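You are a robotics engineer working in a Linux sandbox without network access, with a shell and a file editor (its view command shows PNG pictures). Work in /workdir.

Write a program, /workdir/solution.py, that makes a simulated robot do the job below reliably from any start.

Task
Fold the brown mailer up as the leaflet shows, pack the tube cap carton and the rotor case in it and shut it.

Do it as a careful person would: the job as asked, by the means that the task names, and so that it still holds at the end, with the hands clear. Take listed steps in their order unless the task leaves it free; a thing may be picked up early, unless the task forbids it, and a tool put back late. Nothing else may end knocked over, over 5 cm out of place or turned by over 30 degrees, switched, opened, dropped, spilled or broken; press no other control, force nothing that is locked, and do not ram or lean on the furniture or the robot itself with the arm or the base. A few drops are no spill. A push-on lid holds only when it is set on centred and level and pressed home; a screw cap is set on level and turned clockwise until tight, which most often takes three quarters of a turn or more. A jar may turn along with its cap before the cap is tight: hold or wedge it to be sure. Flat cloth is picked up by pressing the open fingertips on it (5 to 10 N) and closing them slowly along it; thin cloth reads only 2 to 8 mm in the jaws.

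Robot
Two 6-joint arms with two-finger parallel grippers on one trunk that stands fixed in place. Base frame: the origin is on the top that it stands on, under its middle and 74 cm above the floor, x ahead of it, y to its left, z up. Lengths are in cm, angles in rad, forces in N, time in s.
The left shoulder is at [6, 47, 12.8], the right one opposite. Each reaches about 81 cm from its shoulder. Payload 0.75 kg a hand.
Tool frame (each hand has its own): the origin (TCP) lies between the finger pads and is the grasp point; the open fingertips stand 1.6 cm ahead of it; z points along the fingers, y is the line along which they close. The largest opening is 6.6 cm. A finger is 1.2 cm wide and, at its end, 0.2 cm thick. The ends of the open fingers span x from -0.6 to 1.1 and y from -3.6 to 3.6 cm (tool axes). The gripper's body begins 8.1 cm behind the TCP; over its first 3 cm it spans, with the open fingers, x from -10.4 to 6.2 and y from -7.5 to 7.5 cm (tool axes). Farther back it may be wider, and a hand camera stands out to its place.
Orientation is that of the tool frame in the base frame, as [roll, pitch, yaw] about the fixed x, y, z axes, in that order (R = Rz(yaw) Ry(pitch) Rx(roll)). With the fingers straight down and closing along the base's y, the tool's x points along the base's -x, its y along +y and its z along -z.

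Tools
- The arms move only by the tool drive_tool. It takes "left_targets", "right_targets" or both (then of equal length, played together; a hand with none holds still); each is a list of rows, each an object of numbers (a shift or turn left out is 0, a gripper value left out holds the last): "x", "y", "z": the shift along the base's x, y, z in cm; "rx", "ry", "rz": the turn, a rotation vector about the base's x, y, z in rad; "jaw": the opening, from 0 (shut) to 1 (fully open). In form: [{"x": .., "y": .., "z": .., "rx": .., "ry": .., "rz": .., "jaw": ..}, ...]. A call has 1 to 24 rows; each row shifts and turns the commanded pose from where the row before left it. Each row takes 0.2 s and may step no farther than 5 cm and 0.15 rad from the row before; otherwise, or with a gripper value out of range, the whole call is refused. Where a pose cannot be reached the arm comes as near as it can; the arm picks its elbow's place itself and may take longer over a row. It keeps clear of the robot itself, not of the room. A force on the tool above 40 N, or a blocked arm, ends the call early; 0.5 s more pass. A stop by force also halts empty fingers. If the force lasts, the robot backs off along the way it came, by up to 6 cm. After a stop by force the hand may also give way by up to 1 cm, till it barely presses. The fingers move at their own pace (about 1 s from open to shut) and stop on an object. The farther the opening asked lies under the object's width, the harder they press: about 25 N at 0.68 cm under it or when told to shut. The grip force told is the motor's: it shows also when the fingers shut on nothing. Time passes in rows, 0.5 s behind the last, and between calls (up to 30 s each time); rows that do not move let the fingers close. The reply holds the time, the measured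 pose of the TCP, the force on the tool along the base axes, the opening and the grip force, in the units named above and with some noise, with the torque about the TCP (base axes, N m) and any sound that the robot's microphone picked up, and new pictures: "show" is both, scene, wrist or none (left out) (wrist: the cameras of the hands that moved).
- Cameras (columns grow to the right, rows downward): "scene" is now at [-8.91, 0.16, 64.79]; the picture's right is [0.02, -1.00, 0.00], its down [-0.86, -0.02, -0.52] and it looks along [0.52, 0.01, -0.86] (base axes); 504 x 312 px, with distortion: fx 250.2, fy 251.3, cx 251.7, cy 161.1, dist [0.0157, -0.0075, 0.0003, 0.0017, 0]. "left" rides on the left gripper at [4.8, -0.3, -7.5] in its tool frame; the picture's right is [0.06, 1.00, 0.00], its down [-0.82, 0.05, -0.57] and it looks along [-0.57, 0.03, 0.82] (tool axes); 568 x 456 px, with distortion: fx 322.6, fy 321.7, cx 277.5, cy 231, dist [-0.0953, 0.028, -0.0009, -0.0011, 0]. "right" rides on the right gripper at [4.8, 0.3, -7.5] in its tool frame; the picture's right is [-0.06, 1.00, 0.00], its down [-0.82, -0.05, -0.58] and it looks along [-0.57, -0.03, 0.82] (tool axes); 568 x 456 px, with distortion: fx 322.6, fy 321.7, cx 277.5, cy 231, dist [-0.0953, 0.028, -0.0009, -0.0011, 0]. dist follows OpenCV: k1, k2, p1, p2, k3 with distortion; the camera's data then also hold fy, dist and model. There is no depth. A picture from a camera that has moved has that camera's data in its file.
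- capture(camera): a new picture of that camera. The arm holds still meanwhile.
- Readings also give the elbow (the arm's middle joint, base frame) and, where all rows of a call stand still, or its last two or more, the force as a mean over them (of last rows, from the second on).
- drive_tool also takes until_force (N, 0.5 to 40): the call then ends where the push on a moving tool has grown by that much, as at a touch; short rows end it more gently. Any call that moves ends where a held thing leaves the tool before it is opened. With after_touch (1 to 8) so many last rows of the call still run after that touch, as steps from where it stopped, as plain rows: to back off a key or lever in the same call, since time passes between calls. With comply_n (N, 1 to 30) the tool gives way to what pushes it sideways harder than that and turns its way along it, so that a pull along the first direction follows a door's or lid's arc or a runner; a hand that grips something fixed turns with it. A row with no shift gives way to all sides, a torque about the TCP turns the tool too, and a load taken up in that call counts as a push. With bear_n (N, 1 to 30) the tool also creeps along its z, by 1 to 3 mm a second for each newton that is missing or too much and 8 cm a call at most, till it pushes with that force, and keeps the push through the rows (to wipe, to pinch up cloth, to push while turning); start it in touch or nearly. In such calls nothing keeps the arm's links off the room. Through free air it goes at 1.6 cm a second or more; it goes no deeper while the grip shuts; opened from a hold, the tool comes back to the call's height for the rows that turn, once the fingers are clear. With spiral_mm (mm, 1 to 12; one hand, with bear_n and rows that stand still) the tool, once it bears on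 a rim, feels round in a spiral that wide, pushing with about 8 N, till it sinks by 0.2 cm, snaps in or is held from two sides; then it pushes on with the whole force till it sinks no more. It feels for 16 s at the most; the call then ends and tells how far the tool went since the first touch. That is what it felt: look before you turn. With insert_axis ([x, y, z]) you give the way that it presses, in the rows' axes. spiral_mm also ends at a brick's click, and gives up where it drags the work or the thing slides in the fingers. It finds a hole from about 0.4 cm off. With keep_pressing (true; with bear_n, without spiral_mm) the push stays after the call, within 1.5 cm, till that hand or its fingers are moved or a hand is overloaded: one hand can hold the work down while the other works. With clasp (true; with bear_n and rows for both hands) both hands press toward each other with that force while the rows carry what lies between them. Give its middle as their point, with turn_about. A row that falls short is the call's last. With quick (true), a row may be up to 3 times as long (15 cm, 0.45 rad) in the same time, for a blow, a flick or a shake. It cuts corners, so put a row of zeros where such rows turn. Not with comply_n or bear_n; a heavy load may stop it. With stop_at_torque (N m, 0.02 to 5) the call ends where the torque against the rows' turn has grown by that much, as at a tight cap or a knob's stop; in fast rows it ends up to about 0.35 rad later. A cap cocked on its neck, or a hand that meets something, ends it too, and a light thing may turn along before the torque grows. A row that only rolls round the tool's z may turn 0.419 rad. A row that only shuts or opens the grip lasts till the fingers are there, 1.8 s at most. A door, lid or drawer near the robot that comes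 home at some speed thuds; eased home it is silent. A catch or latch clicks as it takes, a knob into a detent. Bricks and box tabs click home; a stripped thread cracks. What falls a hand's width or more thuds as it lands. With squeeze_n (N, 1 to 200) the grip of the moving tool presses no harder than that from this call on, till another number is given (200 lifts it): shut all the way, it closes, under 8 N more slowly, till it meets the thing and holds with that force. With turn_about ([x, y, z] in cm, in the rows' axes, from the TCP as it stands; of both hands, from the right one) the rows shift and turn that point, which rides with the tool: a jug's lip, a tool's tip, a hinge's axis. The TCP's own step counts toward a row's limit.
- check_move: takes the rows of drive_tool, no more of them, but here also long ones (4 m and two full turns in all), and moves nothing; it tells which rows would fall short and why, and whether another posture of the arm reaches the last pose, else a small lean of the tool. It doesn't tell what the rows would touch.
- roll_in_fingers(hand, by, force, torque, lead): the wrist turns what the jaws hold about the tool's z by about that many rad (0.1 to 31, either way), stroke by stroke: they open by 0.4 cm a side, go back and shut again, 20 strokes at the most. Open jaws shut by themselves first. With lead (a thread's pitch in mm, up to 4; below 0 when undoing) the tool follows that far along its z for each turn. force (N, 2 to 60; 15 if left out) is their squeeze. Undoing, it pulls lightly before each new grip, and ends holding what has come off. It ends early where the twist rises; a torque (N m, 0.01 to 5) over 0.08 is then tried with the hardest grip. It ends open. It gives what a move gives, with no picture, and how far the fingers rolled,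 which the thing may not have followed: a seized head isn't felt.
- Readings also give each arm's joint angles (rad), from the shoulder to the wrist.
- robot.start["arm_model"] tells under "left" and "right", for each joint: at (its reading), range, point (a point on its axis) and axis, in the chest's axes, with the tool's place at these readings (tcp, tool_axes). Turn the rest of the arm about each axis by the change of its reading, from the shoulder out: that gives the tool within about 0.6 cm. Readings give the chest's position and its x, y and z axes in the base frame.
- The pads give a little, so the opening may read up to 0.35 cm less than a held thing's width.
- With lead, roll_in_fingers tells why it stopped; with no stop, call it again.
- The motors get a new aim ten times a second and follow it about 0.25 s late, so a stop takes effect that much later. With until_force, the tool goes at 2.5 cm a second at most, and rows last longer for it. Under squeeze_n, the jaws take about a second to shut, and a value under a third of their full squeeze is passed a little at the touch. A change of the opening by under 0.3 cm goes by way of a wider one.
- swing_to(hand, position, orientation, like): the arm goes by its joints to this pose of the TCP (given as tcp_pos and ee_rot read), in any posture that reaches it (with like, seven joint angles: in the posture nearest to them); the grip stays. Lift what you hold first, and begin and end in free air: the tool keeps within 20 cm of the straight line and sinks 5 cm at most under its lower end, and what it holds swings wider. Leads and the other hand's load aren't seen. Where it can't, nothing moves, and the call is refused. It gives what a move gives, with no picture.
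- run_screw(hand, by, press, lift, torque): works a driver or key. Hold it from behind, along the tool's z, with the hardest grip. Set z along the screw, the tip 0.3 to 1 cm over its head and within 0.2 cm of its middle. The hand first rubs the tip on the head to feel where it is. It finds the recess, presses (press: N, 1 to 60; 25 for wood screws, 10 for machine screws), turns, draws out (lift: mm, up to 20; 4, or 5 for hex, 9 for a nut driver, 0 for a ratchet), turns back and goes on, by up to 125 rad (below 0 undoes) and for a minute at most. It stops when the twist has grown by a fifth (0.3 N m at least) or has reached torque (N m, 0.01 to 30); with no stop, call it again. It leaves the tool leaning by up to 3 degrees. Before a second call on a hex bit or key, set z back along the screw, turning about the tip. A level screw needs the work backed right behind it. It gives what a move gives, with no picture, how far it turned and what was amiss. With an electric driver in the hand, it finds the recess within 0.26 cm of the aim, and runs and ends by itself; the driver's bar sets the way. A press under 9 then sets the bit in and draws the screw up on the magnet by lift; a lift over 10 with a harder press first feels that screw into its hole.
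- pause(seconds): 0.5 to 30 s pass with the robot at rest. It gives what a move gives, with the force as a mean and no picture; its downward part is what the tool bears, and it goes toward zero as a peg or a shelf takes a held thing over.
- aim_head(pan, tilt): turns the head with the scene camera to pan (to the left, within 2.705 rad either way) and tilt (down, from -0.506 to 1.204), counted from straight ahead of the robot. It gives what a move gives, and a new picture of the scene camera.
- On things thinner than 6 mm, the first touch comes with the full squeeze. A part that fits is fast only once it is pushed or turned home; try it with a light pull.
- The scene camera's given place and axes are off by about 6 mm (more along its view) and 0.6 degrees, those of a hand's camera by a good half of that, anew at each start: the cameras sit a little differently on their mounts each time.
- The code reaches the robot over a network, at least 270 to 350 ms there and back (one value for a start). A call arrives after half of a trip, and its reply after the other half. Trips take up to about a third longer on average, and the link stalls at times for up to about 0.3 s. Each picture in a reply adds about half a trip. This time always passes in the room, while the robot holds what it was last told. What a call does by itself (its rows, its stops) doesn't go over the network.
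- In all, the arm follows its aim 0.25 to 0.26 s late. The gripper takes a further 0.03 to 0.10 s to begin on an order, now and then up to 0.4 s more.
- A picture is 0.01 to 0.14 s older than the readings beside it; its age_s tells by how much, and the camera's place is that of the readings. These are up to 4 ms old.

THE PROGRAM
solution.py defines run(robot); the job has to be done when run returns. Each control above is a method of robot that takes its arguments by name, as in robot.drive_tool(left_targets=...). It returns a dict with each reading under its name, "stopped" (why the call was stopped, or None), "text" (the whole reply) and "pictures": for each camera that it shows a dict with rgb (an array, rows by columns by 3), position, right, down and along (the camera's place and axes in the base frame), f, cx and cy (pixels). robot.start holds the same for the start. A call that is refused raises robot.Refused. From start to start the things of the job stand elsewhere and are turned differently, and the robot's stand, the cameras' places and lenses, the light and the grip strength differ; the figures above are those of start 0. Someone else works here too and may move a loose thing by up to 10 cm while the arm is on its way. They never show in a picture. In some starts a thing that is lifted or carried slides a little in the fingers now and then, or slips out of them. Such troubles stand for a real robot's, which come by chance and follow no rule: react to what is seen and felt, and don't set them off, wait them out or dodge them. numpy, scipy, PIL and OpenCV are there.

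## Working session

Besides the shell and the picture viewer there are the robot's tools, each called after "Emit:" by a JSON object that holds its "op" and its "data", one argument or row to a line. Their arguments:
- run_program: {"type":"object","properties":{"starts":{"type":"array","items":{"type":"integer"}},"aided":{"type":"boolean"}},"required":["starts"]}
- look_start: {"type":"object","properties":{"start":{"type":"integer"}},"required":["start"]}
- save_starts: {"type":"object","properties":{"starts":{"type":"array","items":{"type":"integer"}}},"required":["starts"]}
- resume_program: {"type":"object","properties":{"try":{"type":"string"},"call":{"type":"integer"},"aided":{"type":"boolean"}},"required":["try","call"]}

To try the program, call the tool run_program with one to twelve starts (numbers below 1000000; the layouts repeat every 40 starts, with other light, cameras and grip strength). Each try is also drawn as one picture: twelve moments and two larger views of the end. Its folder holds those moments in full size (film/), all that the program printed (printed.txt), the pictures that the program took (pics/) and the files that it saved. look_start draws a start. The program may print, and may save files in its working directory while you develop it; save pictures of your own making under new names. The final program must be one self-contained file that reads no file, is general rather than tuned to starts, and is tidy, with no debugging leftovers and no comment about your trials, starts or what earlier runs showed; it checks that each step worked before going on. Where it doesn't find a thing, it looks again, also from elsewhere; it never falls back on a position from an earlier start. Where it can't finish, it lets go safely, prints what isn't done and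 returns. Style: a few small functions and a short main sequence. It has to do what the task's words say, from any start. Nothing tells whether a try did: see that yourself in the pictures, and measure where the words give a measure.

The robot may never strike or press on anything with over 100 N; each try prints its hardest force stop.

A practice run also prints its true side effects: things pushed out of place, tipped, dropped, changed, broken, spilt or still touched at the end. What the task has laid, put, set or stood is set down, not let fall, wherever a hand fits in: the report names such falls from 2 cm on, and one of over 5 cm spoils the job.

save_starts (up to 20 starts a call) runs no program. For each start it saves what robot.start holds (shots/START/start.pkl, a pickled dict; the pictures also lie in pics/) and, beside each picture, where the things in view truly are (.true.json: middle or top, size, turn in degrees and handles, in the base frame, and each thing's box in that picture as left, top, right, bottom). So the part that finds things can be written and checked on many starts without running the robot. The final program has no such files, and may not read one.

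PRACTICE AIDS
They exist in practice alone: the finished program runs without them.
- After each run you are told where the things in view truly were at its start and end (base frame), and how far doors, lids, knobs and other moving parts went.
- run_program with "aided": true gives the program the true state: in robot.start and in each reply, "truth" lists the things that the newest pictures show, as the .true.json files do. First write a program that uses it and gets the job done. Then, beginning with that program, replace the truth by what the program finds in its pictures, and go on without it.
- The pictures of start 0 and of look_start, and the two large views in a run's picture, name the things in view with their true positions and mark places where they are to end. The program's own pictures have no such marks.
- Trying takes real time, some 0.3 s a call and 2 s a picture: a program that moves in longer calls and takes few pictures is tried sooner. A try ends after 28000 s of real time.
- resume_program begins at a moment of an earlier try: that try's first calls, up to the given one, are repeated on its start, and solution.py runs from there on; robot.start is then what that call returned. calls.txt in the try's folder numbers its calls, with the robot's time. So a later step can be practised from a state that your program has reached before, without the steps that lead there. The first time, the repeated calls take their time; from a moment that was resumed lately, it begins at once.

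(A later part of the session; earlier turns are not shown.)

```bash
cd /workdir && cat src/2_sight.py src/3_items.py
```

```text
# ---------------------------------------------------------------- seeing

# What each camera's given pose may be off by: joint offsets, then shift and turn on its mount.
WRIST_DOUBT = np.r_[np.radians([1, 1, 1, 2.5, 2.5, 2.5]), [0.3] * 3, np.radians([0.4] * 3)]
CAMERA_DOUBT = np.r_[WRIST_DOUBT, WRIST_DOUBT, [0.7] * 3, np.radians([0.7] * 3)]
CAMERA_SLOTS = {'left': slice(0, 12), 'right': slice(12, 24), 'scene': slice(24, 30)}
PICTURE_DOUBT = np.r_[[0.04] * 3, np.radians([0.1] * 3)]
MOVED_BY = np.array([[True] * 3 + [fold in lineage(name) for fold in FOLDS] for name in PANELS])


def sample(image, pixels):
    """The image's values at these pixels, zero outside it."""
    flat = pixels.reshape(-1, pixels.shape[-2], 2).astype(np.float32)
    return cv2.remap(image, flat, None, cv2.INTER_LINEAR).reshape(pixels.shape[:-1] + image.shape[2:])


class View:
    """One picture, told apart into card, bright background and the dark robot."""

    def __init__(self, camera, reply, errors, table):
        self.camera, self.lens = camera, reply['pictures'][camera]
        self.rgb = self.lens['rgb'].astype(np.float32)
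        origin = np.array(self.lens['position'], float)
        axes = Rotation.from_matrix(np.column_stack([self.lens[k] for k in ('right', 'down', 'along')])).as_matrix()
        self.mount = origin, axes
        if camera in SIDE:
            self.q = read_joints(reply, camera)
            place, rotation = read_pose(reply, camera)
            self.mount = (origin - place) @ rotation, rotation.T @ axes
        self.correct(errors)
        smooth = cv2.GaussianBlur(self.rgb, (0, 0), 0.8) + 6
        tint = np.log(smooth[..., :1] / smooth[..., 1:])
        light = smooth[..., 1] / np.percentile(smooth[::4, ::4, 1], 90)
        if camera not in table:
            table[camera] = self.table_tint(tint, light)
        self.tint, self.light = tint - table[camera], light
        redder, warmer = np.moveaxis(self.tint, -1, 0)
        self.card = ((warmer > 0.21) & (redder > np.interp(warmer, [0.25, 0.4], [0.09, 0.03]))).astype(np.float32)
        self.clear = (1 - self.card) * (light > np.select([warmer < -0.07, redder < 0.03], [0.55, 0.27], 0.42))

    def table_tint(self, tint, light):
        """The colour of the table, which is the greenest of the bright things at its level."""
        ground = np.stack(np.meshgrid(np.arange(-5, 30), np.arange(-40, 40), [0]), -1).reshape(-1, 3)
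        pixels = self.project(ground)
        tints = sample(tint, pixels)[self.shows(pixels) & (sample(light, pixels) > 0.6)]
        return np.median(tints[tints[:, 0] < np.percentile(tints[:, 0], 10) + 0.06], axis=0)

    def correct(self, errors):
        """Put the camera where these errors say it is, and note how each of them moves it."""
        error = errors[CAMERA_SLOTS[self.camera]]
        origin, axes = self.mount
        twists = []
        if self.camera in SIDE:
            place, rotation, points, joints = chain(self.camera, self.q + error[:6])
            origin, axes = place + rotation @ origin, rotation @ axes
            twists = [np.hstack([joints, np.cross(points, joints)])]
        self.origin, self.axes = origin + axes @ error[-6:-3], axes @ spin(error[-3:])
        self.twists = np.vstack(twists + [np.hstack([0 * axes, axes.T]),
                                          np.hstack([axes.T, np.cross(self.origin, axes.T)])])

    def project(self, points):
        """The pixels of points in the base frame; far outside the picture for those behind the lens."""
        seen = (points - self.origin) @ self.axes
        x, y = (np.clip(seen[..., i] / np.maximum(seen[..., 2], 1), -3, 3) for i in (0, 1))
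        k1, k2, p1, p2, _ = self.lens['dist']
        r2 = x * x + y * y
        gain = 1 + k1 * np.minimum(r2, 2) + k2 * np.minimum(r2, 2) ** 2
        column = self.lens['f'] * (x * gain + 2 * p1 * x * y + p2 * (r2 + 2 * x * x)) + self.lens['cx']
        row = self.lens['fy'] * (y * gain + 2 * p2 * x * y + p1 * (r2 + 2 * y * y)) + self.lens['cy']
        return np.where(seen[..., 2:] > 1, np.stack([column, row], -1), -1e5)

    def shows(self, pixels, margin=2):
        return np.all((pixels > margin) & (pixels < np.array(self.rgb.shape[1::-1]) - 1 - margin), axis=-1)

    def silhouette(self, edges):
        mask = np.zeros(self.card.shape, np.uint8)
        slabs = [np.vstack([points + HALF_CARD * normal, points - HALF_CARD * normal]) for points, _, normal in edges]
        for pixels in np.split(self.project(np.vstack(slabs)), np.cumsum([len(slab) for slab in slabs])[:-1]):
            pixels = pixels[pixels[:, 0] > -1e4]
            if len(pixels) > 2:
                cv2.fillConvexPoly(mask, cv2.convexHull((pixels * 8).astype(np.int32)), 1, shift=3)
        return mask

    def cover(self, edges):
        """How many square cm of card, and of background, show where the mailer is believed to be."""
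        mask = self.silhouette(edges)
        scale = (norm(20 * U - self.origin) / self.lens['f']) ** 2
        return np.array([cv2.mean(kind, mask)[0] for kind in (self.card, self.clear)]) * cv2.countNonZero(mask) * scale

    def outline(self, edges):
        """The edge points that stand against the background: place, pixel, outward direction and panel."""
        points, directions = (np.vstack([edge[i] for edge in edges] * 2) for i in (0, 1))
        panels = np.concatenate([[i] * len(edge[0]) for i, edge in enumerate(edges)] * 2)
        normals = np.array([edge[2] for edge in edges])[panels] * HALF_CARD
        pixels = self.project(points)
        along = self.project(points + 0.1 * directions) - pixels
        length = norm(along, axis=1, keepdims=True)
        outward = along[:, ::-1] * [1, -1] / (length + 1e-9) * np.repeat([1, -1], len(points) // 2)[:, None]
        points = points + normals * np.sign(np.sum((self.project(points + normals) - pixels) * outward, 1))[:, None]
        pixels = self.project(points)
        beyond = sample(self.silhouette(edges), pixels[:, None] + np.array([[2.5], [4], [7]]) * outward[:, None])
        free = ~beyond.any(1) & (length[:, 0] > 0.12) & self.shows(pixels, 8)
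        return points[free], pixels[free], outward[free], panels[free]

    def find_edges(self, pixels, outward, reach):
        """How far outward from each pixel the card truly ends, and whether it was seen to."""
        steps = np.arange(-int(reach.max()) - 8, int(reach.max()) + 9.)
        lines = pixels[:, None] + steps[:, None] * outward[:, None]
        aside = 1.5 * outward[:, None, ::-1] * [1, -1]
        colour = sum(sample(self.rgb, lines + k * aside) for k in (-1, 0, 1)) / 3
        contrast = norm(np.gradient(colour, axis=1), axis=2)
        inside = np.roll(uniform_filter1d(sample(self.card, lines), 5, axis=1), 3, 1)
        outside = np.roll(uniform_filter1d(sample(self.clear, lines), 5, axis=1), -4, 1)
        peak = (contrast >= np.roll(contrast, 1, 1)) & (contrast > np.roll(contrast, -1, 1))
        near = abs(steps) <= reach[:, None]
        score = contrast * (peak & near & (inside > 0.35) & (outside > 0.85)) / (1 + (steps / reach[:, None]) ** 2)
        rows, best = np.arange(len(pixels)), np.clip(score.argmax(1), 1, len(steps) - 2)
        before, top, after = (contrast[rows, best + k] for k in (-1, 0, 1))
        return steps[best] + 0.5 * (before - after) / (before - 2 * top + after - 1e-6), score.max(1) > 3


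class Sight:
    """A Kalman filter for the cameras' errors and the mailer's state, fed with the mailer's outline."""

    def __init__(self, box):
        self.box, self.table = box, {}
        self.slots = {name: len(CAMERA_DOUBT) + i for i, name in enumerate(box.state)}
        self.errors = self.covariance = None

    def views(self, reply):
        """The reply's pictures, with the scene camera's last."""
        return [View(camera, reply, self.errors, self.table) for camera in sorted(reply['pictures'])]

    def doubt(self, names, amount):
        for name in names:
            self.covariance[self.slots[name], self.slots[name]] += amount ** 2

    def doubt_place(self, amount):
        self.doubt('xy', amount)
        self.doubt(['heading'], 4 * amount)

    def evidence(self, view, narrowing):
        """The normal equations that one picture gives for the whole state."""
        points, pixels, outward, panels = view.outline(self.box.edges())
        if len(points) < 8:
            return 0 * self.covariance, 0 * self.covariance[0]
        slope = np.stack([np.sum((view.project(points + 0.01 * axis) - pixels) * outward, 1) for axis in (U, V, Z)], 1)
        wrench = 100 * np.hstack([np.cross(points, slope), slope])
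        rows = np.zeros((len(points), len(self.covariance)))
        rows[:, CAMERA_SLOTS[view.camera]] = -wrench @ view.twists.T
        rows[:, len(self.errors):] = wrench @ self.box.twists().T * MOVED_BY[panels]
        noise = np.hypot(0.7, 0.05 * norm(wrench[:, 3:], axis=1))
        spread = np.sqrt(np.sum(rows @ self.covariance * rows, 1))
        reach = np.minimum(3 * spread, 60) * narrowing + 3 * noise
        offset, seen = view.find_edges(pixels, outward, reach)
        weight = seen / (noise ** 2 + (reach - 3 * noise) ** 2 / 9) / (1 + (offset / (0.4 * reach)) ** 2)
        shake = wrench @ view.twists[-6:].T * PICTURE_DOUBT
        weighted = weight[:, None] * shake
        left = rows.T * weight - rows.T @ weighted @ np.linalg.solve(np.eye(6) + shake.T @ weighted, weighted.T)
        return left @ rows, left @ offset

    def fit(self, views):
        """Bring the estimate into line with the mailer's outline in these pictures."""
        prior = now = np.r_[self.errors, list(self.box.state.values())]
        for narrowing in (1, 0.7, 0.45, 0.25, 0.12, 0.05, 0, 0):
            for view in views:
                view.correct(self.errors)
            information, pull = map(sum, zip(*[self.evidence(view, narrowing) for view in views]))
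            gain = np.eye(len(now)) + self.covariance @ information
            now = now + np.linalg.solve(gain, self.covariance @ pull + prior - now)
            self.errors = now[:len(self.errors)]
            self.box.state.update(zip(self.box.state, now[len(self.errors):]))
        self.covariance = np.linalg.solve(gain, self.covariance)

    def agreement(self, views):
        """The share of card among what shows where the mailer is believed to be."""
        card, clear = sum(view.cover(self.box.edges()) for view in views)
        return (card + 1) / (card + clear + 1)

    def scan(self, views, name, values, reluctance=0.):
        """Give one entry of the state that of these values which covers the most card."""
        believed, scores = self.box[name], {}
        for value in [believed, *values]:
            self.box.state[name] = value
            edges = self.box.edges()
            card, clear = sum(view.cover(edges) for view in views)
            scores[value] = card - clear - reluctance * min(abs(value - believed), 30)
        self.box.state[name] = max(scores, key=scores.get)
        return max(scores.values())

    def settle(self, views, strides=(2, 1, 0.5)):
        """Shift and turn the estimate till it covers the card."""
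        for stride in strides:
            for name, size in (('x', stride), ('y', stride), ('heading', 4 * stride)):
                score = self.scan(views, name, self.box[name] + size * np.array([-1, 1]))
        return score

    def locate(self, views):
        """Search the whole table for a place where the mailer covers more card than it does now."""
        box, scene = self.box, views[-1]
        pixels = scene.project(np.stack(np.meshgrid(np.arange(-20, 61), np.arange(-30, 31), 0, indexing='ij'), -1)[:, :, 0])
        seen = sample(scene.card - scene.clear, pixels)
        found, guesses = [(self.settle(views) + 10, box['x'], box['y'], box['heading'])], []
        for heading in range(-180, 180, 12):
            box.set(x=20, y=0, heading=heading)
            shape = sample(scene.silhouette(box.edges()), pixels).astype(np.float32)
            match = cv2.filter2D(seen, -1, shape, borderType=cv2.BORDER_CONSTANT)[24:57, 10:51]
            x, y = np.unravel_index(match.argmax(), match.shape)
            guesses.append((match.max(), x + 4., y - 20., heading))
        for _, x, y, heading in sorted(guesses)[-4:]:
            box.set(x=x, y=y, heading=heading)
            found.append((self.settle(views), box['x'], box['y'], box['heading']))
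        box.set(**dict(zip(('x', 'y', 'heading'), max(found)[1:])))
        self.doubt_place(1.5)

    def calibrate(self, shots):
        """Learn the cameras' errors from several sets of views of the flat blank; tell whether they agree."""
        self.errors = np.zeros(len(CAMERA_DOUBT))
        self.covariance = np.diag(np.r_[CAMERA_DOUBT, np.zeros(len(self.box.state))] ** 2)
        usual = np.inf
        for *wrists, scene in shots:
            if self.agreement([scene]) < usual - 0.04:
                self.locate([scene])
                self.fit([scene])
            self.fit(wrists)
            scene.correct(self.errors)
            usual = self.agreement([scene])
        return min(usual, self.agreement(wrists)) > 0.8

    def refit(self, views, folds, amount):
        """Fit the mailer alone, with a doubt of `amount` cm in its place and most of all in these folds."""
        self.covariance = 0 * self.covariance
        self.doubt_place(amount)
        self.doubt(FOLDS, 3 * amount)
        self.doubt(folds, 12 * amount)
        self.fit(views)

    def follow(self, views, folds):
        """Measure the mailer after a step that may have moved it, and left these folds at any angle."""
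        if self.agreement(views) < 0.88:
            self.locate(views)
        for _ in range(2):
            for name in folds:
                self.scan(views, name, np.arange(-48, 130, 6), reluctance=0.3)
            self.settle(views)
        self.refit(views, folds, 0.5)

    def glance(self, views, folds):
        if self.agreement(views) < 0.7:
            raise Trouble('the mailer is not where it was')
        self.refit(views, folds, 0.25)


# ---------------------------------------------------------------- the items

SIZES = {'carton': np.array([8.0, 4.8, 1.8]), 'case': np.array([7.2, 4.4, 1.8])}


def grid(*axes):
    return np.stack(np.meshgrid(*axes), -1).reshape(-1, len(axes))


def item_colour(view, name):
    """Where a picture has the item's colour: blue for the case, white or green for the carton."""
    redder, warmer = np.moveaxis(view.tint, -1, 0)
    if name == 'case':
        return np.clip(-warmer / 0.2 - 1, 0, 1)
    return (1 - view.card) * (view.light > 0.25) * (warmer > -0.25) * np.clip(abs(redder) / 0.05 - 0.4, 0, 1)


def item_scores(view, name, colour, poses, gap):
    """How clearly the item's colour ends at its four edges, for each pose (x, y, z of its foot, heading)."""
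    half, height = SIZES[name][:2] / 2, SIZES[name][2]
    outward = np.array([1, 1j, -1, -1j])[:, None]
    rim = outward * (np.tile(half, 2)[:, None] + 1j * np.tile(half[::-1], 2)[:, None] * np.linspace(-0.8, 0.8, 7))
    x, y, foot, heading = poses.T[:, :, None, None]
    turned = np.exp(1j * np.radians(heading))
    rim, outward = x + 1j * y + rim * turned, outward * turned
    z = foot + height * (((complex(*view.origin[:2]) - rim) / outward).real < 0)
    inside, outside = (view.project(np.stack([side.real, side.imag, z], -1))
                       for side in (rim - gap * outward, rim + gap * outward))
    return np.mean((sample(colour, inside) - sample(colour, outside)) * view.shows(outside), axis=(1, 2))


def spot_item(view, name, near=None):
    """The item's score and pose in a picture, anywhere on the table or close to the pose `near`."""
    colour = item_colour(view, name)
    if near is None:
        poses = grid(np.arange(-6., 40), np.arange(-54., 55), [0], [0])
        poses = poses[norm(poses, axis=1) > 12]
        hits = sample(colour, view.project(poses[:, :3] + 1.6 * (Z + np.array([U, V, -U, -V])[:, None]))).mean(0)
        poses = poses[np.argsort(hits > 0.2)[-1500:]]
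        trials = [poses + [0, 0, 0, heading] for heading in range(0, 180, 15)]
        near = np.vstack(trials)[np.argmax([item_scores(view, name, colour, part, 0.7) for part in trials])]
    steps = np.arange(-3, 4)
    for stride in (0.4, 0.2, 0.08):
        poses = near + grid(steps, steps, [0], 12 * steps) * stride
        near = poses[item_scores(view, name, colour, poses, 0.05 + stride).argmax()]
    return item_scores(view, name, colour, near[None], 0.5)[0], near
```

```bash
cd /workdir && cat tools/dev.py tools/truth.py && grep -n "def clamp" -A32 tools/base4.py && ls runs | tail -30
```

```text
# ================= development harness (not part of the final program)
import pickle, sys, base64, time
np.set_printoptions(precision=2, suppress=True, linewidth=200)
_LOG = open('log.txt', 'w'); _D = {'n': 0, 'calls': 0, 'last': {}, 'step': 0}
def _log(*a): print(*a, file=_LOG, flush=True)
_print = print
def print(*a, **k):
    if 'file' in k: return _print(*a, **k)
    _log('!', *[str(x)[:200] for x in a]); _D['troubles'] = _D.get('troubles', 0) + 1
    if _D['troubles'] >= TROUBLES and 'job' in _D and not str(a[0]).startswith('The mailer is'):
        _D['job'].call('drive_tool', left_targets=[{}], right_targets=[{}], show='both'); _compare(_D['job'], 'abort'); raise SystemExit
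def _caller():
    f = sys._getframe(2); out = []
    while f:
        n = f.f_code.co_name
        if n not in ('call', 'play', 'move', 'attempt', 'run', '<module>', '_play', '_call', '<genexpr>', '<dictcomp>', '_attempt', '_run') and f.f_globals is globals(): out.append(n)
        f = f.f_back
    return '<'.join(out[:2])
def _snap(job, tag):
    _D['n'] += 1; r = job.reply
    pickle.dump(dict(reply={k: v for k, v in r.items()}, box=dict(job.box.state), errors=job.sight.errors, table=job.sight.table, tag=tag), open(f"snap{_D['n']:03d}.pkl", 'wb'))
def _compare(job, tag, views=None):
    T = truth_of(job.reply.get('truth', [])); b = job.box
    s = f"   #{_D['n']} {tag} at {b['x']:.1f},{b['y']:.1f},{b['heading']:.0f}"
    if views: s += f" agree {job.sight.agreement(views):.2f} clear {sum(v.cover(b.edges()) for v in views)[1]:.0f}"
    if 'x' in T: s += f" err {b['x']-T['x']:.2f},{b['y']-T['y']:.2f},{wrap(b['heading']-T['heading']):.1f}" + (f" tilt {T['tilt']}" if T['tilt'] else '')
    for f in FOLDS:
        t = T.get(f, b[f] if not T else None)
        if t is not None and (abs(t - _D['last'].get(f, 0)) > 3 or abs(t - b[f]) > 4):
            s += f" {short(f)}={t:.0f}" + (f"({b[f]-t:+.0f})" if abs(b[f]-t) > 1.5 else ''); _D['last'][f] = t
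    _log(s)
_call0 = Job.call
def _call(job, control, **kw):
    if _D.get('spy') and control == 'drive_tool' and kw.get('show') == 'none': kw['show'] = 'wrist'; spy = True
    else: spy = False
    _call0(job, control, **kw); _D['calls'] += 1; r = job.reply; _D['job'] = job
    extra = ' | '.join(l for l in r['text'].split('\n') if not re.match(r'(t:|left_|right_|chest|head pan|left joints|right joints|stops so far)', l))
    s = f"{_D['calls']} {r['t']:.0f}s {_caller()}"
    for h in SIDE:
        if h + '_targets' in kw: s += f" {h[0]}{job.pose(h)[0].round(1)} lag{job.lag(h).round(1)} F{norm(r[h+'_contact_force']):.0f} w{job.width(h):.2f}" + (f" rot{np.degrees(rotvec(job.pose(h, True)[1] @ job.pose(h)[1].T)).round(1)}" if 'crease' in s else '')
    _log(re.sub(r'\[ +', '[', re.sub(r' +', ' ', s)), extra[:170])
    if r.get('pictures'): _snap(job, _caller())
    if spy: _compare(job, 'spy')
Job.call = _call
for _name in ('follow', 'glance'):
    def _wrap(f, name=_name):
        def g(sight, views, folds):
            a = sight.agreement(views)
            try: f(sight, views, folds)
            finally: _compare(_D['job'], f'{name} {a:.2f}', views)
        return g
    setattr(Sight, _name, _wrap(getattr(Sight, _name)))
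_spot0 = spot_item
def spot_item(view, name, near=None):
    sc, p = _spot0(view, name, near); T = truth_of(_D['job'].reply.get('truth', []))
    _log(f"   item {name} {view.camera} {sc:.2f} {p.round(1)}", f"err {p[0]-T[name][0]:.2f},{p[1]-T[name][1]:.2f},{(p[3]-T[name][3]+90)%180-90:.0f} z{T[name][2]} tilt {T[name][4]}" if name in T else '')
    return sc, p
def _state(job): return dict(box=job.box.state, errors=job.sight.errors, table=job.sight.table, packed=job.packed, arms={h: vars(a) for h, a in job.arms.items()}, D={k: v for k, v in _D.items() if k != 'job'})
_attempt0 = attempt
def attempt(job, step, subject, least):
    k = next(i for i, s in enumerate(STEPS) if s[:2] == (step, subject))
    if k < FIRST: return
    if k == 0: _log('   offsets', *(np.degrees(a.offsets) for a in job.arms.values()))
    pickle.dump((k, _D['calls'], _state(job)), open('state.pkl', 'ab'))
    if k >= LAST: raise SystemExit
    _log(f"== {k} {step.__name__} {subject} from call {_D['calls']} t={job.reply['t']:.0f} clock {time.strftime('%H:%M:%S')}")
    _D['spy'] = k in SPY
    _attempt0(job, step, subject, least)
_calibrate0 = calibrate
def calibrate(job):
    _D['job'] = job
    if not STATE: return _calibrate0(job)
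    S = pickle.loads(base64.b64decode(STATE)); job.box.state.update(S['box']); job.packed = S['packed']; _D.update(S['D'], troubles=0)
    job.sight.errors, job.sight.table, job.sight.covariance = S['errors'], S['table'], np.zeros((len(S['errors']) + len(S['box']),) * 2)
    for h, a in job.arms.items(): vars(a).update(S['arms'][h])
_run0 = run
def run(robot):
    try: _run0(robot)
    except SystemExit: pass
    _log('== end', time.strftime('%H:%M:%S'))
TRUE_NAMES={'front wall':'front','back wall':'back','lid':'lid','tuck flap':'flap'}
for _k,_s in (('right','left'),('left','right')):
    TRUE_NAMES.update({f'{_k} {a}':f'{_s} {b}' for a,b in (('front ear','front ear'),('back ear','back ear'),('outer wall','outer'),('wall top','top'),('inner wall','inner'),('lid wing','wing'))})
def truth_of(things):
    out={}
    for t in things:
        n=t['name']
        if n=='brown mailer': out.update(x=t['centre'][0],y=t['centre'][1],heading=wrap(t['yaw']-90),tilt=t.get('tilt',0))
        elif n[13:] in TRUE_NAMES and 'now' in t: out[TRUE_NAMES[n[13:]]]=t['now']
        elif n in ('tube cap carton','rotor case'): out[n.split()[-1]]=(*t['centre'],t['yaw'],t.get('tilt',0))
    return out
def short(n): return n if ' ' not in n else n[0].upper()+''.join(w[0] if n.endswith('ear') else w[:3] for w in n.split()[1:])
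188:def clamp(b,h,e,n,amax=60,N=12,P=22,flip=1,w=6.6,show=None,gap=.3):
189-    """e: edge point, n: outward normal. inner finger presses, outer finger lifts the edge"""
190-    ax=np.cross(n,Z);R0=frame(-Z,y=-n*flip);tip=np.array([0,flip*w/2,1.6])
191-    Rk=lambda a:rot(ax,a)@R0
192-    p=e-n*(w-gap)+.3*Z
193-    b.jv(h,p+5*Z,Rk(-4),tip,w=w)
194-    b.mv(h,p+Z,step=2,tail=0);b.mv(h,p,F=-6*Z,step=.4,show=show);p=b.now(h)
195-    b.mv(h,p,Rk(-3),F=-P*Z,tail=0)
196-    b.jaw(h,0,squeeze_n=N,show=show)
197-    p=p+n*.0;b.tip[h]=np.array([0,flip*b.last[h+'_grip_width']/2,1.6]);p=b.at(h)[0]*Z+b.now(h)*[1,1,0]
198-    a0=-3
199-    for a in range(10,amax+1,10):
200-        A=np.linspace(a0,a,4)[1:];a0=a
201-        b.mv(h,[p]*3,[Rk(k) for k in A],F=-P*Z,show=show)
202-        if b.last[h+'_grip_width']<4: break
203-    b.mv(h,[p,p-1.5*b.at(h)[1][:,2]+Z],w=[5.6,5.8,6.6],squeeze_n=200,show=show)
204-
205-def turn(b,h,c,ax,deg,F=None,n=None,**kw):
206-    p,R=b.at(h);n=n or 1+int(abs(deg)/6);Q=[rot(ax,deg*k/n) for k in range(1,n+1)]
207-    return b.mv(h,[c+q@(p-c) for q in Q],[q@R for q in Q],F=F,step=2,**kw)
208-# articulated mailer + hand model (box coords)
209-def _poly(*p): return np.array(p,float)
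210-def _panels():
211-    P={'base':(None,None,None,_poly((5.16,8.33),(-5.16,8.33),(-5.16,-8.33),(5.16,-8.33))),
212-       'front':('base',(5.16,0),(1,0),_poly((5.16,8),(11,8),(11,1.05),(10.1,.5),(10.1,-.5),(11,-1.05),(11,-8),(5.16,-8))),
213-       'back':('base',(-5.16,0),(-1,0),_poly((-5.16,8),(-11.02,8),(-11.02,-8),(-5.16,-8))),
214-       'lid':('back',(-11.02,0),(-1,0),_poly((-11.02,7.35),(-20.98,7.35),(-20.98,-7.35),(-11.02,-7.35))),
215-       'flap':('lid',(-20.98,0),(-1,0),_poly((-20.98,6.9),(-24.6,6.85),(-25.8,6.2),(-26.3,5),(-26.3,-5),(-25.8,-6.2),(-24.6,-6.85),(-20.98,-6.9)))}
216-    for n,s in (('L',1),('R',-1)):
217-        ear=_poly((5.35,8),(10.8,8),(10.65,10.2),(9.2,12.7),(5.7,12.7),(5.35,12.35))
218-        P['fear'+n]=('front',(0,8*s),(0,s),ear*[1,s]);P['bear'+n]=('back',(0,8*s),(0,s),ear*[-1,s])
219-        P['outer'+n]=('base',(0,8.33*s),(0,s),_poly((5.2,8.33),(5.2,14.23),(-5.2,14.23),(-5.2,8.33))*[1,s])
220-        P['top'+n]=('outer'+n,(0,14.23*s),(0,s),_poly((4.85,14.23),(4.85,14.92),(-4.85,14.92),(-4.85,14.23))*[1,s])
--
276:def clamp(b,h,e,n,amax=40,N=18,P=20,flip=1,w=6.6,show=None,gap=.3,side=0):
277-    """e: edge point, n: outward normal. inner finger presses, outer finger lifts the edge"""
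278-    ax=np.cross(n,Z);R0=frame(-Z-ax*np.tan(np.radians(side)),y=-n*flip);tip=np.array([0,flip*w/2,1.6])
279-    Rk=lambda a:rot(ax,a)@R0
280-    p=e-n*(w-gap)+.3*Z
281-    b.jv(h,p+5*Z,Rk(-4),tip,w=w)
282-    b.mv(h,p+Z,step=2,tail=0);b.mv(h,p,F=-6*Z,step=.4);p=b.now(h)
283-    b.mv(h,p,Rk(-3),F=-P*Z,tail=0)
284-    b.jaw(h,0,squeeze_n=N)
285-    w1=b.last[h+'_grip_width'];b.tip[h]=np.array([0,flip*w1/2,1.6]);p=b.at(h)[0]*Z+b.now(h)*[1,1,0]
286-    A=np.linspace(0,amax,14)
287-    b.mv(h,[p]*len(A),[Rk(k) for k in A],F=-P*Z,show=show)
288-    w1=min(6.6,b.last[h+'_grip_width']+.5)
289-    b.mv(h,[p+.3*Z,p-1.5*b.at(h)[1][:,2]+2*Z,p+7*Z],w=w1,step=2,squeeze_n=200,show=show)
290-def carry(b,h,name,As,F=None,**kw):
291-    """move the hand, which holds the panel, through these fold angles"""
292-    p,R=b.at(h);Q,t=place(name,b.A);p,R=Q.T@(p-t),Q.T@R;P=[];Rs=[]
293-    for A in As:
294-        b.A.update(A);Q,t=place(name,b.A);P.append(Q@p+t);Rs.append(Q@R)
295-    return b.mv(h,P,Rs,F=F,step=2,**kw)
296-def ramp(n,**ends): return [{k:np.interp(i,np.linspace(0,n,len(v)),v) for k,v in ends.items()} for i in range(1,n+1)]
297-def press(b,h,p,lu,lv,y,F=12,w=6.6):
298-    z=unit([-np.tan(np.radians(lu)),-np.tan(np.radians(lv)),-1]);yy=np.cross(Z,z)
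299-    b.hold(h,[*p,.3],frame(z,y=yy*np.sign(yy@y) if np.linalg.norm(yy)>.01 else y),w,F)
300-def go(b,h,p,R,wrist):
301-    b.tip[h]=TIP;b.dirty.discard(h);P=b.c+b.M@(np.array(p)-R@TIP);q=max(iks(h,P,b.M@R),key=lambda q:q[4]*wrist);log('* go',q);b.swing(h,P,b.M@R,q);b.way[h]=np.zeros(6)
302-def grab(b,h,H,a0,L,ah=50,flip=1,side=0,depth=2.3,show=None,clear=.45):
303-    """take a panel that stands at a0 between the jaws, which come in at ah"""
304-    E=H.pt(a0,L,-.15)-clear*H.normal(ah)
305-    d=min(depth,(E[2]-.15-.2*cs(ah)[0]-.6*abs(cs(side)[1])*cs(ah)[1])/cs(ah)[1]);psi=ah-a0
306-    gap=d*np.tan(np.radians(psi))+.3;w=gap+2*clear+.3;depth=d/cs(psi)[0]
307-    R=H.hand(ah,flip,side);p=E-d*H.along(ah)+w/2*H.normal(ah)
308-    b.jv(h,p-4*R[:,2],R,w=w);b.mv(h,p,show=show)
048_start37
049_start37
050_start37
051_start37
052_start37
053_start37
054_start37
055_start37
056_start37
057_start37
058_start37
059_start37
060_start15
060_start2
060_start37
060_start8
061_start15
061_start19
061_start2
061_start25
061_start37
061_start8
062_start12
062_start19
062_start21
062_start25
062_start3
062_start30
062_start36
062_start37
```

```bash
cd /workdir && d=$(ls -d runs/062* | head -1); ls $d | head -40; grep -n "crease_front" -A14 $d/log.txt | cut -c1-220 | head -60
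```

```text
calls.txt
film
film.png
log.txt
pics
printed.txt
snap001.pkl
snap002.pkl
snap003.pkl
snap004.pkl
snap005.pkl
snap006.pkl
snap007.pkl
snap008.pkl
snap009.pkl
snap010.pkl
snap011.pkl
snap012.pkl
snap013.pkl
snap014.pkl
snap015.pkl
snap016.pkl
snap017.pkl
snap018.pkl
snap019.pkl
snap020.pkl
snap021.pkl
snap022.pkl
snap023.pkl
snap024.pkl
snap025.pkl
snap026.pkl
snap027.pkl
snap028.pkl
snap029.pkl
snap030.pkl
snap031.pkl
snap032.pkl
snap033.pkl
solution.py
74:== 4 crease_front_wall right from call 48 t=156 clock 01:59:40
75-49 160s approach<crease r[4.7 -3. 5.3] lag[-0.1 0. 0. ] F8 w6.60 rot[0. 0. 0.1] 
76-   #24 glance 0.97 at 21.6,1.1,-4 agree 0.98 clear 9 err 0.14,0.19,0.2
77:50 163s crease<crease_front_wall r[4.7 -3. 0.3] lag[0.1 -0.1 -0.1] F31 w6.60 rot[-0.1 -0.3 0.5] 
78-51 170s grip<crease r[4.7 -3. 0.3] lag[-0.2 -0.1 -0.1] F29 w6.12 rot[-0.4 -0.5 0.7] 
79:52 171s crease<crease_front_wall r[4.8 -3.1 0.3] lag[0.2 -0.2 -0. ] F6 w5.91 rot[-0.5 48.5 0.3] stopped in row 3 (right hand): the force on the tool passed its limit at 40 N (the readings are from after the stop); the
80:! crease_front_wall (right): stopped in row 3 (right hand): the force on the tool passed its limit at 40 N (the readings are from after the stop); the commanded pose is now the measured one.
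81-53 173s release<let_go l[5.7 22. 26.8] lag[-0.2 0.2 -0.3] F2 w6.60 
82-54 176s release<let_go r[4.9 -3.3 8.3] lag[-0.2 -0.1 -0.5] F3 w6.60 
83-55 177s swing<route 
84-56 179s swing<route 
85-57 180s look_from<survey l[6. 20.4 19. ] lag[-0.1 0. -0.3] F1 w6.60 r[8.8 -21.5 19. ] lag[-0. 0. -0.] F2 w6.60 
86-   #25 follow 0.84 at 20.6,1.3,-5 agree 0.88 clear 294 err 0.25,0.40,1.1
87-58 184s approach<hold l[0. 11.5 7.3] lag[0.4 -0.5 -0.3] F4 w0.00 
88-   #26 glance 0.90 at 20.6,1.3,-5 agree 0.90 clear 28 err 0.17,0.39,1.1
89-59 187s hold<square_up l[-0. 11.5 0.3] lag[0.1 -0.1 0.1] F22 w0.00 
90-60 189s approach<hold r[0. -11.5 7.3] lag[0.1 0. -0.3] F3 w0.00 
91-   #27 glance 0.86 at 20.6,1.4,-5 agree 0.87 clear 122 err 0.15,0.50,1.1
92-61 192s hold<square_up r[0. -11.5 0.3] lag[-0.2 -0.3 0.1] F24 w0.00 
93-62 194s slide<drag l[0. 11.4 0.3] lag[0.8 -0.2 0.2] F20 w0.00 r[0. -11.5 0.3] lag[-0.3 0.1 0.1] F19 w0.00 
94-63 195s slide<drag l[0. 11.4 0.3] lag[0.8 -0.3 0.2] F18 w0.00 r[0. -11.5 0.3] lag[-0.3 0. 0.1] F24 w0.00 
--
102:69 210s crease<crease_front_wall r[4.7 -3. 0.3] lag[-0.2 -0.1 -0.1] F31 w6.60 rot[-0.2 -0. 0.5] 
103-70 217s grip<crease r[4.7 -3. 0.3] lag[-0.2 -0. -0. ] F25 w6.33 rot[-0.2 -0.2 0.7] 
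104:71 221s crease<crease_front_wall r[4.6 -3. 0.3] lag[-1.4 -0.5 -2.2] F11 w0.00 rot[-0.6 3.7 -0.5] 
105:72 224s crease<crease_front_wall r[4.6 -3. 8.3] lag[0.2 -0. 0.2] F7 w0.60 rot[0.2 -0.2 -0. ] 
106-73 227s look_from<survey l[6.2 21.2 19. ] lag[-0.3 0.2 0. ] F3 w6.60 r[7.5 -20.8 19. ] lag[0.1 -0. 0. ] F5 w6.60 
107-   #30 follow 0.88 at 22.4,-0.2,-3 agree 0.89 clear 278 err 0.28,0.41,1.0
108:! crease_front_wall (right) did not take.
109-74 231s approach<crease r[4.7 -3. 5.3] lag[-0.3 -0.1 0.1] F9 w6.60 rot[-0.1 -0. 0.2] 
110-   #31 glance 0.97 at 22.3,-0.3,-3 agree 0.98 clear 10 err 0.16,0.28,0.8
111:75 234s crease<crease_front_wall r[4.7 -3. 0.3] lag[-0.2 -0.1 -0.1] F30 w6.60 rot[-0.3 -0. 0.7] 
112-76 240s grip<crease r[4.7 -3. 0.3] lag[-0.2 -0.1 -0.1] F31 w6.37 rot[-0.4 -0.3 0.8] 
113:77 244s crease<crease_front_wall r[4.6 -3.1 0.3] lag[-1.3 -0.5 -2.2] F9 w0.00 rot[-0.6 3.6 -0.3] 
114:78 248s crease<crease_front_wall r[4.6 -3.1 8.3] lag[0.1 -0.1 0.2] F7 w0.60 rot[0.2 -0.3 0.2] 
115-79 250s look_from<survey l[5.5 21.7 19. ] lag[-0.3 0.2 0.1] F1 w6.60 r[7.9 -20.3 19. ] lag[-0.1 -0.2 0.1] F5 w6.58 
116-   #32 follow 0.87 at 22.7,-0.7,-4 agree 0.89 clear 284 err 0.27,0.37,0.8
117:! crease_front_wall (right) did not take.
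118-80 253s print l[4.7 22.1 19. ] lag[-0.3 0.2 0.1] F1 w6.60 r[7.8 -19.8 19. ] lag[-0.1 -0.2 0. ] F4 w6.58 
119-   #33 abort at 22.7,-0.7,-4 err 0.27,0.37,0.8
120-== end 02:02:51
```

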